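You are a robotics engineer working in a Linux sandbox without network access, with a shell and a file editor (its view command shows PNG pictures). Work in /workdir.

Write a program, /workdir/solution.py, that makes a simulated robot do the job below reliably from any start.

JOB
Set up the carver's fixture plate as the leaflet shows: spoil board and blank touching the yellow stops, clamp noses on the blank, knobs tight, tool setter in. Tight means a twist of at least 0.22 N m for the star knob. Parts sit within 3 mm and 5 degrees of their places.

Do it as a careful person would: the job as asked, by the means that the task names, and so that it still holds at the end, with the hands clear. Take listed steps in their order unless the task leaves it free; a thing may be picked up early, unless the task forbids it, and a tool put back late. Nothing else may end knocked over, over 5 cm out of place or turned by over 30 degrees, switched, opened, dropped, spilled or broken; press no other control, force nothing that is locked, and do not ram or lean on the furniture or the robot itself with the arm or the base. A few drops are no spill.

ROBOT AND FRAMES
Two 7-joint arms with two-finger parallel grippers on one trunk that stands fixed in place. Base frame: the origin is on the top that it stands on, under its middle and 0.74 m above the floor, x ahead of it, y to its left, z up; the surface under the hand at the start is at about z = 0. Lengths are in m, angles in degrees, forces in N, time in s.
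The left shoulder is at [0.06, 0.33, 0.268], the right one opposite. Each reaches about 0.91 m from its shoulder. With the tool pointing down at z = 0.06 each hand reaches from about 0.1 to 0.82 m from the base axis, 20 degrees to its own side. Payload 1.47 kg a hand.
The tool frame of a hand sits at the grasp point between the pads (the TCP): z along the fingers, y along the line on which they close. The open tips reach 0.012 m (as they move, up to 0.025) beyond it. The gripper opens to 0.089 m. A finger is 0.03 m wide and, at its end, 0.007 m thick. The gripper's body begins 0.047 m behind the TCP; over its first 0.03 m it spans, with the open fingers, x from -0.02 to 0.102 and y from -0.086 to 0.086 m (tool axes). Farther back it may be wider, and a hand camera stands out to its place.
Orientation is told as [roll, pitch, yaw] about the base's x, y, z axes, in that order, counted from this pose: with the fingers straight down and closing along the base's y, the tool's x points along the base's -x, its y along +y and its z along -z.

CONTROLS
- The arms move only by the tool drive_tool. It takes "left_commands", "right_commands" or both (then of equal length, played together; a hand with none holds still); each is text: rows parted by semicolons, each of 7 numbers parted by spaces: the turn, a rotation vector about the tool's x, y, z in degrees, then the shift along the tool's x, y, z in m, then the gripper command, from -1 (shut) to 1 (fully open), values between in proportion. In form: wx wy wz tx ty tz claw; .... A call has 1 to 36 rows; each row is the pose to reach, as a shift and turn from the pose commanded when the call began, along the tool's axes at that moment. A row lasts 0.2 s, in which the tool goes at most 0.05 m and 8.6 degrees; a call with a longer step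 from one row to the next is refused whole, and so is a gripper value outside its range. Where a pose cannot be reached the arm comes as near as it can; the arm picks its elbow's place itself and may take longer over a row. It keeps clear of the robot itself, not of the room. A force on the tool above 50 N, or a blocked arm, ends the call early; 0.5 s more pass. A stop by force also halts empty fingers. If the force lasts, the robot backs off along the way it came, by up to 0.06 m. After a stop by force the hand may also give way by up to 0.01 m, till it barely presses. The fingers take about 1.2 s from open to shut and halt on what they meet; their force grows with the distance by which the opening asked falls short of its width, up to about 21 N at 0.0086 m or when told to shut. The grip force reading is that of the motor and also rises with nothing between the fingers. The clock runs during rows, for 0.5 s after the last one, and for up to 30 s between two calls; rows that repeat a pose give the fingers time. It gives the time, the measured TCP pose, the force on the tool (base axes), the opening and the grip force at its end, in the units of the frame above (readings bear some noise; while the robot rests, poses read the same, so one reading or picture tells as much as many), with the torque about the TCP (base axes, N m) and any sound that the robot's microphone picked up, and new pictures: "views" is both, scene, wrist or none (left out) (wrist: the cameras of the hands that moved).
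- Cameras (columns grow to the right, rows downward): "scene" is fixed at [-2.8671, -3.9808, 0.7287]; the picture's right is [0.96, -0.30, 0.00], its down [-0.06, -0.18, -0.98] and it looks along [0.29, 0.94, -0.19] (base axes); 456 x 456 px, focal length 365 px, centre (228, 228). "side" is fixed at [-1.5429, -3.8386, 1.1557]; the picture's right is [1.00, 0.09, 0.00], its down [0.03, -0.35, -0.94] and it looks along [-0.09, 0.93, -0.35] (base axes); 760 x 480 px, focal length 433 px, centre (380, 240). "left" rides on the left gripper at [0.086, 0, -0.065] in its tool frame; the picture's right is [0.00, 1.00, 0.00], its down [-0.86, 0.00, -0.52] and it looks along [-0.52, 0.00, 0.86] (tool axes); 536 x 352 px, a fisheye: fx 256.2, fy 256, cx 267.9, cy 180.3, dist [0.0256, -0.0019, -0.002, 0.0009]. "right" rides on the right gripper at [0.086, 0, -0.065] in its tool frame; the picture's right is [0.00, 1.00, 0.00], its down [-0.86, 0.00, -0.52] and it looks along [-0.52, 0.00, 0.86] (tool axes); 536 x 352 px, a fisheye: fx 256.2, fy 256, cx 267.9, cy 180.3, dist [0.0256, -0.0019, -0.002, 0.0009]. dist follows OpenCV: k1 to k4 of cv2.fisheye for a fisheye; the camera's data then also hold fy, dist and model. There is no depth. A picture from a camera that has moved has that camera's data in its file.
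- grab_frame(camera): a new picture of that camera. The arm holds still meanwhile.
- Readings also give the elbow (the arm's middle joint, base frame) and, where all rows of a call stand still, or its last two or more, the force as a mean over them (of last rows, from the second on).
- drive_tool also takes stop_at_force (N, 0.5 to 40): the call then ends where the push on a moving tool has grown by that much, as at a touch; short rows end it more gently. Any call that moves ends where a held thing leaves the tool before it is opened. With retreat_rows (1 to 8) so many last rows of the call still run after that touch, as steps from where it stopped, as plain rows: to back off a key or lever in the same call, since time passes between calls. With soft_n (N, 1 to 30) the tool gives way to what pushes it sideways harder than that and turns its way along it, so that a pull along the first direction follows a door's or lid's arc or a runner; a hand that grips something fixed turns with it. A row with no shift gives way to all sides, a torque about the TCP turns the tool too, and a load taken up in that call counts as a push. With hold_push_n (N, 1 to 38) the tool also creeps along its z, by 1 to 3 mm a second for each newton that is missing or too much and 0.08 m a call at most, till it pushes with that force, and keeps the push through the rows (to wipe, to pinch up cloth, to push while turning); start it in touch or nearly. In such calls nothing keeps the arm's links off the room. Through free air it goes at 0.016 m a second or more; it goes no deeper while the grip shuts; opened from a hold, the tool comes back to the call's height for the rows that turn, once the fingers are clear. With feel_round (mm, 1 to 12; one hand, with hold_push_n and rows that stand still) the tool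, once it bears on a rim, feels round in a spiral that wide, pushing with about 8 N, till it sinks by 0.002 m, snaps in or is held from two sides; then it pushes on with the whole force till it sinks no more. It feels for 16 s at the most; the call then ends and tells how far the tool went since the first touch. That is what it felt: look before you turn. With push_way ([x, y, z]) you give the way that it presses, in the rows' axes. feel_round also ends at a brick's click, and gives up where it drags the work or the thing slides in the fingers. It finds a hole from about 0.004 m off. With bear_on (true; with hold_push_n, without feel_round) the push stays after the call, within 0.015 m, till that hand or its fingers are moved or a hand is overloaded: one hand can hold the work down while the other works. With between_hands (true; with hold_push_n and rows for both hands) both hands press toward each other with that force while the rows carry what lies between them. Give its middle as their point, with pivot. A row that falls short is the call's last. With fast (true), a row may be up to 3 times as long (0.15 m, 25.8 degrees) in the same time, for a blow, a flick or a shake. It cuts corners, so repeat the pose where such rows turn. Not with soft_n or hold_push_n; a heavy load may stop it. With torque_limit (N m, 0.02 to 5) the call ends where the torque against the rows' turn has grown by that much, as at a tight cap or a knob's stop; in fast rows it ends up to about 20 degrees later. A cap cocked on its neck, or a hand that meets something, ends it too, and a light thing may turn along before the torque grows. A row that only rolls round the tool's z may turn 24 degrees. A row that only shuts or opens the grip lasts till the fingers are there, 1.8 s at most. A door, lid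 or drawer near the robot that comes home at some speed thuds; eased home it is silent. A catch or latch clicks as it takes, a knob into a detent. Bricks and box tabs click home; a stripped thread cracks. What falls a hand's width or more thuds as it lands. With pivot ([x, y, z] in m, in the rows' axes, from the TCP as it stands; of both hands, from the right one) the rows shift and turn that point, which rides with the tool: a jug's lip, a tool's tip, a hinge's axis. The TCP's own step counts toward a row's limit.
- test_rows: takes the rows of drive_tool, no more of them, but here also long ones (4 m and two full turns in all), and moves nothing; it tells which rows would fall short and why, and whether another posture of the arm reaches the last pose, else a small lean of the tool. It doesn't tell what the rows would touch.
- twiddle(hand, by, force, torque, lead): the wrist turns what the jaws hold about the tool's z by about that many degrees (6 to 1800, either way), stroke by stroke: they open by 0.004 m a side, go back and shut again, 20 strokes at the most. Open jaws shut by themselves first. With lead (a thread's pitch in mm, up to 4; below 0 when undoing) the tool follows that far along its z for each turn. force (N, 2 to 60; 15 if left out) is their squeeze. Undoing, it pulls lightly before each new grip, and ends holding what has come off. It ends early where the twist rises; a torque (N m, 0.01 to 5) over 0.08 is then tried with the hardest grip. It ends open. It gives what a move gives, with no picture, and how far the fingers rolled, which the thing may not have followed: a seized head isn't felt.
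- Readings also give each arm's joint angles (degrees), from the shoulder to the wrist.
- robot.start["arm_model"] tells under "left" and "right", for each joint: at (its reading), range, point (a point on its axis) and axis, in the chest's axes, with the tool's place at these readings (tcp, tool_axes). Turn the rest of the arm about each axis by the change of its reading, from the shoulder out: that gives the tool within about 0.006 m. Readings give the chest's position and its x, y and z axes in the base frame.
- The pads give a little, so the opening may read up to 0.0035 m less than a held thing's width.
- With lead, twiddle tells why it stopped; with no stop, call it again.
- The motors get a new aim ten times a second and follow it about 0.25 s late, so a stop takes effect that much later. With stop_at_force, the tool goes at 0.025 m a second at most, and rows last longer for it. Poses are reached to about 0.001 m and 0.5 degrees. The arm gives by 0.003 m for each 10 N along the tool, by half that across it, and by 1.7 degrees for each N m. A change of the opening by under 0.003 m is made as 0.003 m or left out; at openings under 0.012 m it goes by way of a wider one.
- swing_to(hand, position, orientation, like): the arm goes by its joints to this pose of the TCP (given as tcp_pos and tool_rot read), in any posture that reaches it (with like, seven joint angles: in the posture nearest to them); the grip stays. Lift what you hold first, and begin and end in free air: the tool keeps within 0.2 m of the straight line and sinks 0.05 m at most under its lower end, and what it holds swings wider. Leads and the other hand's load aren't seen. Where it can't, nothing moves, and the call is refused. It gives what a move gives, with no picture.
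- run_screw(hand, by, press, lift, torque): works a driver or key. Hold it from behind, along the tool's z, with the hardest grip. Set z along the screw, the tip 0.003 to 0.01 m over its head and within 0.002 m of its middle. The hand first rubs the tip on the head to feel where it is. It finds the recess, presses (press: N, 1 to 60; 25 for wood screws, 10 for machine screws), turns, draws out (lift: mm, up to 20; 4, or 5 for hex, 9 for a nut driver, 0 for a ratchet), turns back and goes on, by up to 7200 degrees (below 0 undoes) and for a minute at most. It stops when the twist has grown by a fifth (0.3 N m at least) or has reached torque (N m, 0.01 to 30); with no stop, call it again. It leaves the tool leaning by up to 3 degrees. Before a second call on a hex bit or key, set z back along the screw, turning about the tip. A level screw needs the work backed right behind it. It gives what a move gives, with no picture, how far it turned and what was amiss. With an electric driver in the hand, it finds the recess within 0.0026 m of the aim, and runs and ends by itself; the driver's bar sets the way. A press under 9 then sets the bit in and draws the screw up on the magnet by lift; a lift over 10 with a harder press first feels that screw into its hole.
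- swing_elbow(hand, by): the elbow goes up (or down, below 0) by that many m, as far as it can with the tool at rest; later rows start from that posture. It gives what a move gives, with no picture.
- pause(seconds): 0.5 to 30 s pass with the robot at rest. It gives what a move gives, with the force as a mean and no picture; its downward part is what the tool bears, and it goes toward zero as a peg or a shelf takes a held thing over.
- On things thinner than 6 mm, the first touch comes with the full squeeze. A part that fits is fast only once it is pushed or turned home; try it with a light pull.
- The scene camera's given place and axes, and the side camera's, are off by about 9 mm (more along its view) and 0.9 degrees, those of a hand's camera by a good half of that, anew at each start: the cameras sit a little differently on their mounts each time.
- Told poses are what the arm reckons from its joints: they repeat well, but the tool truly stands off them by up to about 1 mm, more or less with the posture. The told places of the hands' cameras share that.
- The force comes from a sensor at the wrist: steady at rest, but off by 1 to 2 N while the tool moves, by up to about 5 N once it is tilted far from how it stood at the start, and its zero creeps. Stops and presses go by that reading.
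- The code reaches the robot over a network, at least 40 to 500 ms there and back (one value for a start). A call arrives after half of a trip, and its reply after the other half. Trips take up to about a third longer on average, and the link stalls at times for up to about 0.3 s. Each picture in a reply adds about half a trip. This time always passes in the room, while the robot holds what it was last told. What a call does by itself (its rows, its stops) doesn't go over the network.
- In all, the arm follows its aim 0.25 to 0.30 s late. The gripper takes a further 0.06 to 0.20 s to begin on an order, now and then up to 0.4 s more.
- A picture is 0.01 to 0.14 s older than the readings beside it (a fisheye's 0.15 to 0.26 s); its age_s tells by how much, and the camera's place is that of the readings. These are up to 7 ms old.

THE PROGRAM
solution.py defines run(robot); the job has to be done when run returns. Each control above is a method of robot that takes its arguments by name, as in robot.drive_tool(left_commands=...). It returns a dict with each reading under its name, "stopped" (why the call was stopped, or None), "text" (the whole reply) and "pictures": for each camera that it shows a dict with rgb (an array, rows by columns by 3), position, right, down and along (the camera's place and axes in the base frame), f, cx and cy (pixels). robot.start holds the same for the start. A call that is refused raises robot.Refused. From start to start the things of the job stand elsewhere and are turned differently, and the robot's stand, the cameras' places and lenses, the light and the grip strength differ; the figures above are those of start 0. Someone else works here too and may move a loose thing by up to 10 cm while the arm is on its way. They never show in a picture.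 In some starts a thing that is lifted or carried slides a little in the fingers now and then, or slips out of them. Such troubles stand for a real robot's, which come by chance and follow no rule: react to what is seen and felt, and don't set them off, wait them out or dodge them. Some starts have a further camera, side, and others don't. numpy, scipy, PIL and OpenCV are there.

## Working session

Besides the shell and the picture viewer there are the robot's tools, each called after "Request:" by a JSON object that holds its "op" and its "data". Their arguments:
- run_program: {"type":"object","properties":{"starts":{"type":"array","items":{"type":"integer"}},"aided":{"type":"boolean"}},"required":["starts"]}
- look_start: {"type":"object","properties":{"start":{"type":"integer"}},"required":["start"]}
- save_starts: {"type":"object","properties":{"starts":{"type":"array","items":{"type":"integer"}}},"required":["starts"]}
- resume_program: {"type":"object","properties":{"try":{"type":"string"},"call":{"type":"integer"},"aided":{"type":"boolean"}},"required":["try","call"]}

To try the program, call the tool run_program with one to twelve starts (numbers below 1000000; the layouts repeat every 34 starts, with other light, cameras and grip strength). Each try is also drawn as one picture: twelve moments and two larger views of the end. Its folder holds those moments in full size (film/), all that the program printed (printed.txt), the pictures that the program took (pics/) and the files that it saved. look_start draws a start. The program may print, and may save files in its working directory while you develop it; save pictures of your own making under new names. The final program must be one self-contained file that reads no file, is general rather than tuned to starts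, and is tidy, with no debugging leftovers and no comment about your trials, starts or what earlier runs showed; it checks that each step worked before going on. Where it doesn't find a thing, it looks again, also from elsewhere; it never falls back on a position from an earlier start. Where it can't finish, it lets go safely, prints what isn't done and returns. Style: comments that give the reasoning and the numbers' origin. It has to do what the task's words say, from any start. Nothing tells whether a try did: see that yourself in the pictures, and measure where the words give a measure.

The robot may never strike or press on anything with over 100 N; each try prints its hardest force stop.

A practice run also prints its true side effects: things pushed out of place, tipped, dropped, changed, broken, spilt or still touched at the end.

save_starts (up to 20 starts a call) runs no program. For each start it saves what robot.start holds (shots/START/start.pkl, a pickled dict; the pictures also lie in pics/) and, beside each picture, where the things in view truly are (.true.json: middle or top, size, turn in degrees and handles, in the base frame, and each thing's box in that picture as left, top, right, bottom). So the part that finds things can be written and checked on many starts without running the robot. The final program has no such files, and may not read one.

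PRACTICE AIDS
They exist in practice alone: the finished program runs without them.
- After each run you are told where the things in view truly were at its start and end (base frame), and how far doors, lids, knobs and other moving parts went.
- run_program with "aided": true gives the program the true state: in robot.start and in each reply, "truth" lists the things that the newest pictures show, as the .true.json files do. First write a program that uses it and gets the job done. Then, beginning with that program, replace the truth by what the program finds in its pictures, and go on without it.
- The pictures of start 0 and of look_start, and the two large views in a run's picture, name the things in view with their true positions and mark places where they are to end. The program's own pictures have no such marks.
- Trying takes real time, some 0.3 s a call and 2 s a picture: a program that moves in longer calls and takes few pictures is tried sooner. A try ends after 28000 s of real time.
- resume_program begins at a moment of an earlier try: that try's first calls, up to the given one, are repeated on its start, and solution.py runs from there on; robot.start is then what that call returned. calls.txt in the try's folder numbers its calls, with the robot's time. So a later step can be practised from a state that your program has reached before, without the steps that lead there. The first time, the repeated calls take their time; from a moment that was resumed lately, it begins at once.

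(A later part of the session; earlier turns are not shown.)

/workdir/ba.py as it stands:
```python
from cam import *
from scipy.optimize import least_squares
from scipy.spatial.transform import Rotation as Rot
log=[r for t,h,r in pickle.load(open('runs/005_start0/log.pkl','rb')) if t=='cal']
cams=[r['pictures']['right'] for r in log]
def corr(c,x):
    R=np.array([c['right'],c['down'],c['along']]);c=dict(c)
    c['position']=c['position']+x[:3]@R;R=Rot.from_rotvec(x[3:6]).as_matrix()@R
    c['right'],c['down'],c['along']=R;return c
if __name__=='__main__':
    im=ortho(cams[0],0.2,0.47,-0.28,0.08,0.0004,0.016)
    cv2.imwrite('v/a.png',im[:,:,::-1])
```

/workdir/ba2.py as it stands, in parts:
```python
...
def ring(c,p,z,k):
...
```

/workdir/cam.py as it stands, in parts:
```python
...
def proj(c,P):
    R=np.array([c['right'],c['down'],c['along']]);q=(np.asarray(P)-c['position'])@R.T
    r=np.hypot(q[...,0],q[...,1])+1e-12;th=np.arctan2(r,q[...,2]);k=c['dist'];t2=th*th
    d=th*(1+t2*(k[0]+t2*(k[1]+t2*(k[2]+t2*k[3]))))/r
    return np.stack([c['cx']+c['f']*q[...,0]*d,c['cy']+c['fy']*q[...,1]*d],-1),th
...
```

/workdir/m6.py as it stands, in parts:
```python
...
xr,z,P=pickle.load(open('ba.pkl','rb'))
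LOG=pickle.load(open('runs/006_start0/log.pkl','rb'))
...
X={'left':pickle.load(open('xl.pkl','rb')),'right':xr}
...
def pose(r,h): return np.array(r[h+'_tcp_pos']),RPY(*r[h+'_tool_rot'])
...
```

View /workdir/v/a.png

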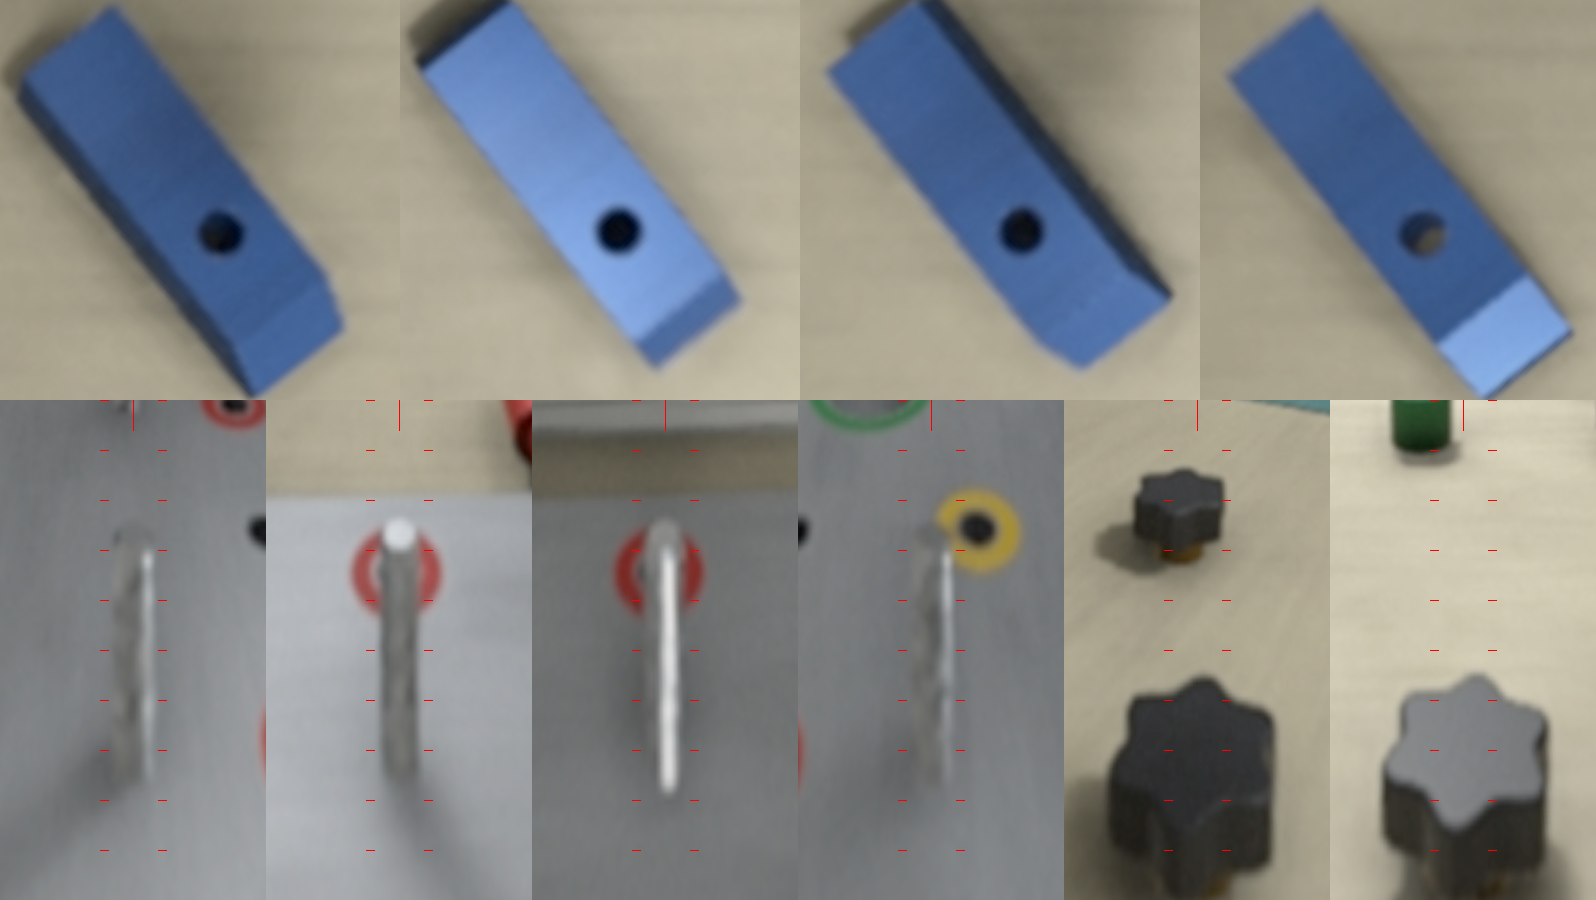

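```bash
cd /workdir
cat > t1.py <<'E'
from m6 import *
np.set_printoptions(precision=2,suppress=True,linewidth=160)
for hh in('left','right'):
  o=[]
  for t,h,r in LOG:
    if h!=hh:continue
    c=r['pictures'][h];p,R=pose(r,h);Rc=np.array([c['right'],c['down'],c['along']]).T
    cc=corr(c,X[h]);g=np.array([[.333+u,-.101+v,.018] for u in(-.02,0,.02) for v in np.linspace(-.07,.07,8)]);uv,th=proj(cc,g);ok=(uv[:,0]>40)&(uv[:,0]<500)&(uv[:,1]>5)&(uv[:,1]<200)
    col=np.median(c['rgb'][uv[ok,1].astype(int),uv[ok,0].astype(int)],0) if ok.sum()>8 else np.full(3,np.nan)
    o.append(np.r_[R.T@(c['position']-p)*1000,Rot.from_matrix(R.T@Rc).as_rotvec(degrees=True),np.log(col[:2]/col[1:]),col[1]])
  o=np.array(o);print(hh,o[:,:6].mean(0),o[:,:6].std(0));print(o[~np.isnan(o[:,6])][:8])
E
python3 t1.py; ls -la --time-style=full-iso runs/006_start0 | head; ls -la --time-style=full-iso runs/006_start0/pics | sed -n '4p;$p'; ls -la --time-style=full-iso e4.py
```

```text
left [ 86.36  -0.07 -65.21 -24.41 -24.35  87.56] [0.26 0.27 0.18 0.05 0.04 0.03]
[[ 86.11  -0.46 -65.35 -24.38 -24.37  87.49  -0.07  -0.03  90.5 ]
 [ 86.6   -0.   -65.3  -24.41 -24.33  87.57  -0.07  -0.04  90.  ]
 [ 86.5    0.26 -65.1  -24.46 -24.4   87.56  -0.08  -0.06 115.5 ]
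 [ 86.17   0.36 -65.4  -24.4  -24.47  87.57  -0.07  -0.05  94.  ]
 [ 86.19   0.14 -65.37 -24.43 -24.32  87.6   -0.07  -0.04  86.5 ]
 [ 86.57  -0.17 -65.13 -24.35 -24.3   87.55  -0.08  -0.04 100.  ]]
right [ 86.5   -0.2  -64.06 -24.41 -24.37  87.56] [0.54 0.69 0.24 0.06 0.06 0.05]
[[ 86.38  -0.64 -63.91 -24.38 -24.28  87.61  -0.01   0.    82.  ]
 [ 86.74  -0.92 -64.49 -24.43 -24.34  87.6   -0.03  -0.01  75.5 ]
 [ 87.01  -1.   -64.15 -24.45 -24.39  87.5   -0.03  -0.02 111.5 ]
 [ 85.8    0.66 -63.96 -24.32 -24.35  87.58  -0.02  -0.01  97.  ]
 [ 87.23   1.03 -64.53 -24.42 -24.45  87.54  -0.02  -0.02  91.  ]
 [ 87.1   -0.89 -64.02 -24.52 -24.33  87.58  -0.03  -0.02 122.5 ]
 [ 85.85   0.8  -63.92 -24.34 -24.36  87.48  -0.02   0.    83.  ]
 [ 87.11   0.36 -64.26 -24.48 -24.45  87.53  -0.04  -0.03 100.5 ]]
total 24296
drwxr-xr-x 4 agent agent     4096 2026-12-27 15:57:02.064784689 +0000 .
drwxr-xr-x 6 agent agent     4096 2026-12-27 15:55:08.040780522 +0000 ..
-rw-r--r-- 1 agent agent     2078 1970-01-01 00:00:00.000000000 +0000 calls.txt
drwxr-xr-x 2 agent agent     4096 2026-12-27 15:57:02.052784689 +0000 film
-rw-r--r-- 1 agent agent   964471 1970-01-01 00:00:00.000000000 +0000 film.png
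-rw-r--r-- 1 agent agent 23876003 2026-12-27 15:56:54.616784417 +0000 log.pkl
drwxr-xr-x 2 agent agent     4096 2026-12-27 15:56:54.594131293 +0000 pics
-rw-r--r-- 1 agent agent       49 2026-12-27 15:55:28.827052485 +0000 printed.txt
-rw-r--r-- 1 agent agent     5807 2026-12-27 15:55:08.046443584 +0000 solution.py
-rw-r--r-- 1 agent agent    272 1970-01-01 00:00:00.000000000 +0000 000_left.json
-rw-r--r-- 1 agent agent 208922 1970-01-01 00:00:00.000000000 +0000 133_left.png
-rw-r--r-- 1 agent agent 2625 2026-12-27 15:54:51.288779909 +0000 e4.py
```

```bash
cd /workdir; cat > t2.py <<'E'
from m6 import *
np.set_printoptions(precision=2,suppress=True,linewidth=160)
L5=pickle.load(open('runs/005_start0/log.pkl','rb'))
for t,h,r in (L5[:16:2]+LOG[::4]):
    c=r['pictures'][h];p,R=pose(r,h)
    print(t,h,p,r[h+'_tool_rot'],(c['position']-p-R@[.0863,0,-.0652])*1000)
# which pose fits the pictures better
for hh,lg in(('right',[r for t,h,r in L5 if t=='cal']),('left',[r for t,h,r in LOG if t=='cal'])):
  cs=[r['pictures'][hh] for r in lg]
  obs=[(i,j,*o) for i,c in enumerate(cs) for j in range(15) for o in [ring(corr(c,X[hh]),P[j],z,kind[j])] if o]
  for mode in('cam','tcp'):
    c2=[dict(c) for c in cs]
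    if mode=='tcp':
      for c,r in zip(c2,lg): p,R=pose(r,hh);c['position']=p+R@[.0863,0,-.0652]
    def res(v):
        cc=[corr(c,v[:6]) for c in c2];Q=(P-P.mean(0))*v[10];Q=Q+v[9]*Q[:,::-1]*[-1,1]+P.mean(0)+v[6:8]
        return np.concatenate([proj(cc[i],[*Q[j],v[8]])[0]-uv for i,j,uv,_ in obs])
    f=least_squares(res,np.r_[X[hh],0,0,z,0,1],x_scale=.001);r=f.fun.reshape(-1,2)
    print(hh,mode,f.fun.std(),f.x*1000);print(np.array([r[[o[0]==i for o in obs]].mean(0) for i in range(len(cs))]).T)
E
python3 t2.py
```

```text
cal right [ 0.26 -0.1   0.2 ] [0.0, 0.0, 0.1] [ 0.3   1.05 -1.1 ]
cal right [ 0.33 -0.06  0.16] [0.2, -0.2, -90.1] [ 0.48  0.57 -0.9 ]
cal right [ 0.38 -0.1   0.18] [-0.3, 0.0, -179.8] [ 0.5   0.74 -1.1 ]
cal right [ 0.36 -0.11  0.14] [0.1, -0.2, 159.8] [ 0.76  0.97 -1.1 ]
cal right [ 0.33 -0.16  0.12] [0.1, -0.2, -90.0] [ 0.61  0.57 -1.1 ]
cal right [ 0.31 -0.17  0.12] [0.1, -0.2, 0.2] [ 0.53  1.02 -0.8 ]
cal right [ 0.35 -0.1   0.17] [0.2, 25.0, 0.1] [ 0.26  1.12 -0.96]
cal right [ 0.29 -0.04  0.15] [-24.8, -0.2, -0.1] [ 0.26  0.9  -1.09]
cal left [ 0.29 -0.1   0.17] [-0.1, 0.1, -0.1] [ 0.19 -0.46  0.15]
cal left [ 0.33 -0.2   0.13] [-0.1, -24.9, 90.3] [-0.14  0.03  0.2 ]
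arm right [ 0.35 -0.25  0.25] [0.1, -35.2, 149.9] [ 0.42  0.82 -0.83]
grip right [ 0.36 -0.07  0.24] [0.0, -59.1, 90.0] [ 0.5   1.16 -0.83]
stud right [ 0.28 -0.03  0.14] [0.2, -15.2, -90.0] [ 1.03  0.72 -0.89]
stud right [ 0.38 -0.13  0.14] [0.2, -15.0, 90.1] [ 0.6   0.73 -1.04]
red right [ 0.19 -0.    0.1 ] [-0.2, 0.0, 160.0] [ 0.78  0.93 -1.  ]
clamp right [ 0.34 -0.37  0.09] [0.0, 0.0, 45.1] [ 0.52  0.93 -1.1 ]
setter right [ 0.3  -0.45  0.12] [0.0, 0.2, -180.0] [ 0.13  0.5  -1.  ]
yellow left [0.53 0.23 0.08] [0.0, 0.1, 149.8] [ 0.21 -0.45  0.15]
red2 left [0.45 0.33 0.09] [0.1, 0.0, 89.9] [ 0.54 -0.2  -0.2 ]
right cam 0.3237922879014125 [  2.96   2.21  -2.11   5.8   -1.58   6.62   0.02   0.02  17.66   0.34 998.63]
[[ 0.23  0.03  0.21  0.02 -0.34 -0.03  0.26  0.2   0.02 -0.29 -0.72  0.1  -0.11  0.2   0.06  0.23]
 [ 0.07  0.04 -0.21 -0.1   0.69  0.17 -0.05 -0.02 -0.25 -0.1   0.04 -0.2  -0.17  0.2   0.01 -0.09]]
right tcp 0.32224742786487487 [  2.84   2.21  -1.84   4.77  -2.32   6.34  -0.52  -0.81  18.2    0.22 998.92]
[[ 0.33  0.34  0.08 -0.   -0.33 -0.08 -0.03  0.12  0.04 -0.26 -0.57 -0.13  0.09  0.09  0.28  0.07]
 [-0.07 -0.02  0.09 -0.19  0.73 -0.12 -0.25  0.14 -0.02 -0.06  0.1   0.12 -0.21  0.16 -0.21 -0.05]]
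left cam 0.12625466742177882 [  -3.05   -4.3     4.97    4.22    2.71  -11.71   -0.56   -1.26   18.62   -1.86 1002.18]
[[ 0.09  0.07  0.09 -0.06 -0.09 -0.08]
 [-0.02  0.07 -0.03 -0.02  0.01 -0.  ]]
left tcp 0.14331915630016198 [ -2.61  -4.58   6.19   4.01   4.05 -12.86  -0.73  -1.02  17.89  -3.31 999.13]
[[-0.18  0.12 -0.01  0.02  0.12 -0.09]
 [ 0.04  0.04 -0.12 -0.08  0.07  0.06]]
```

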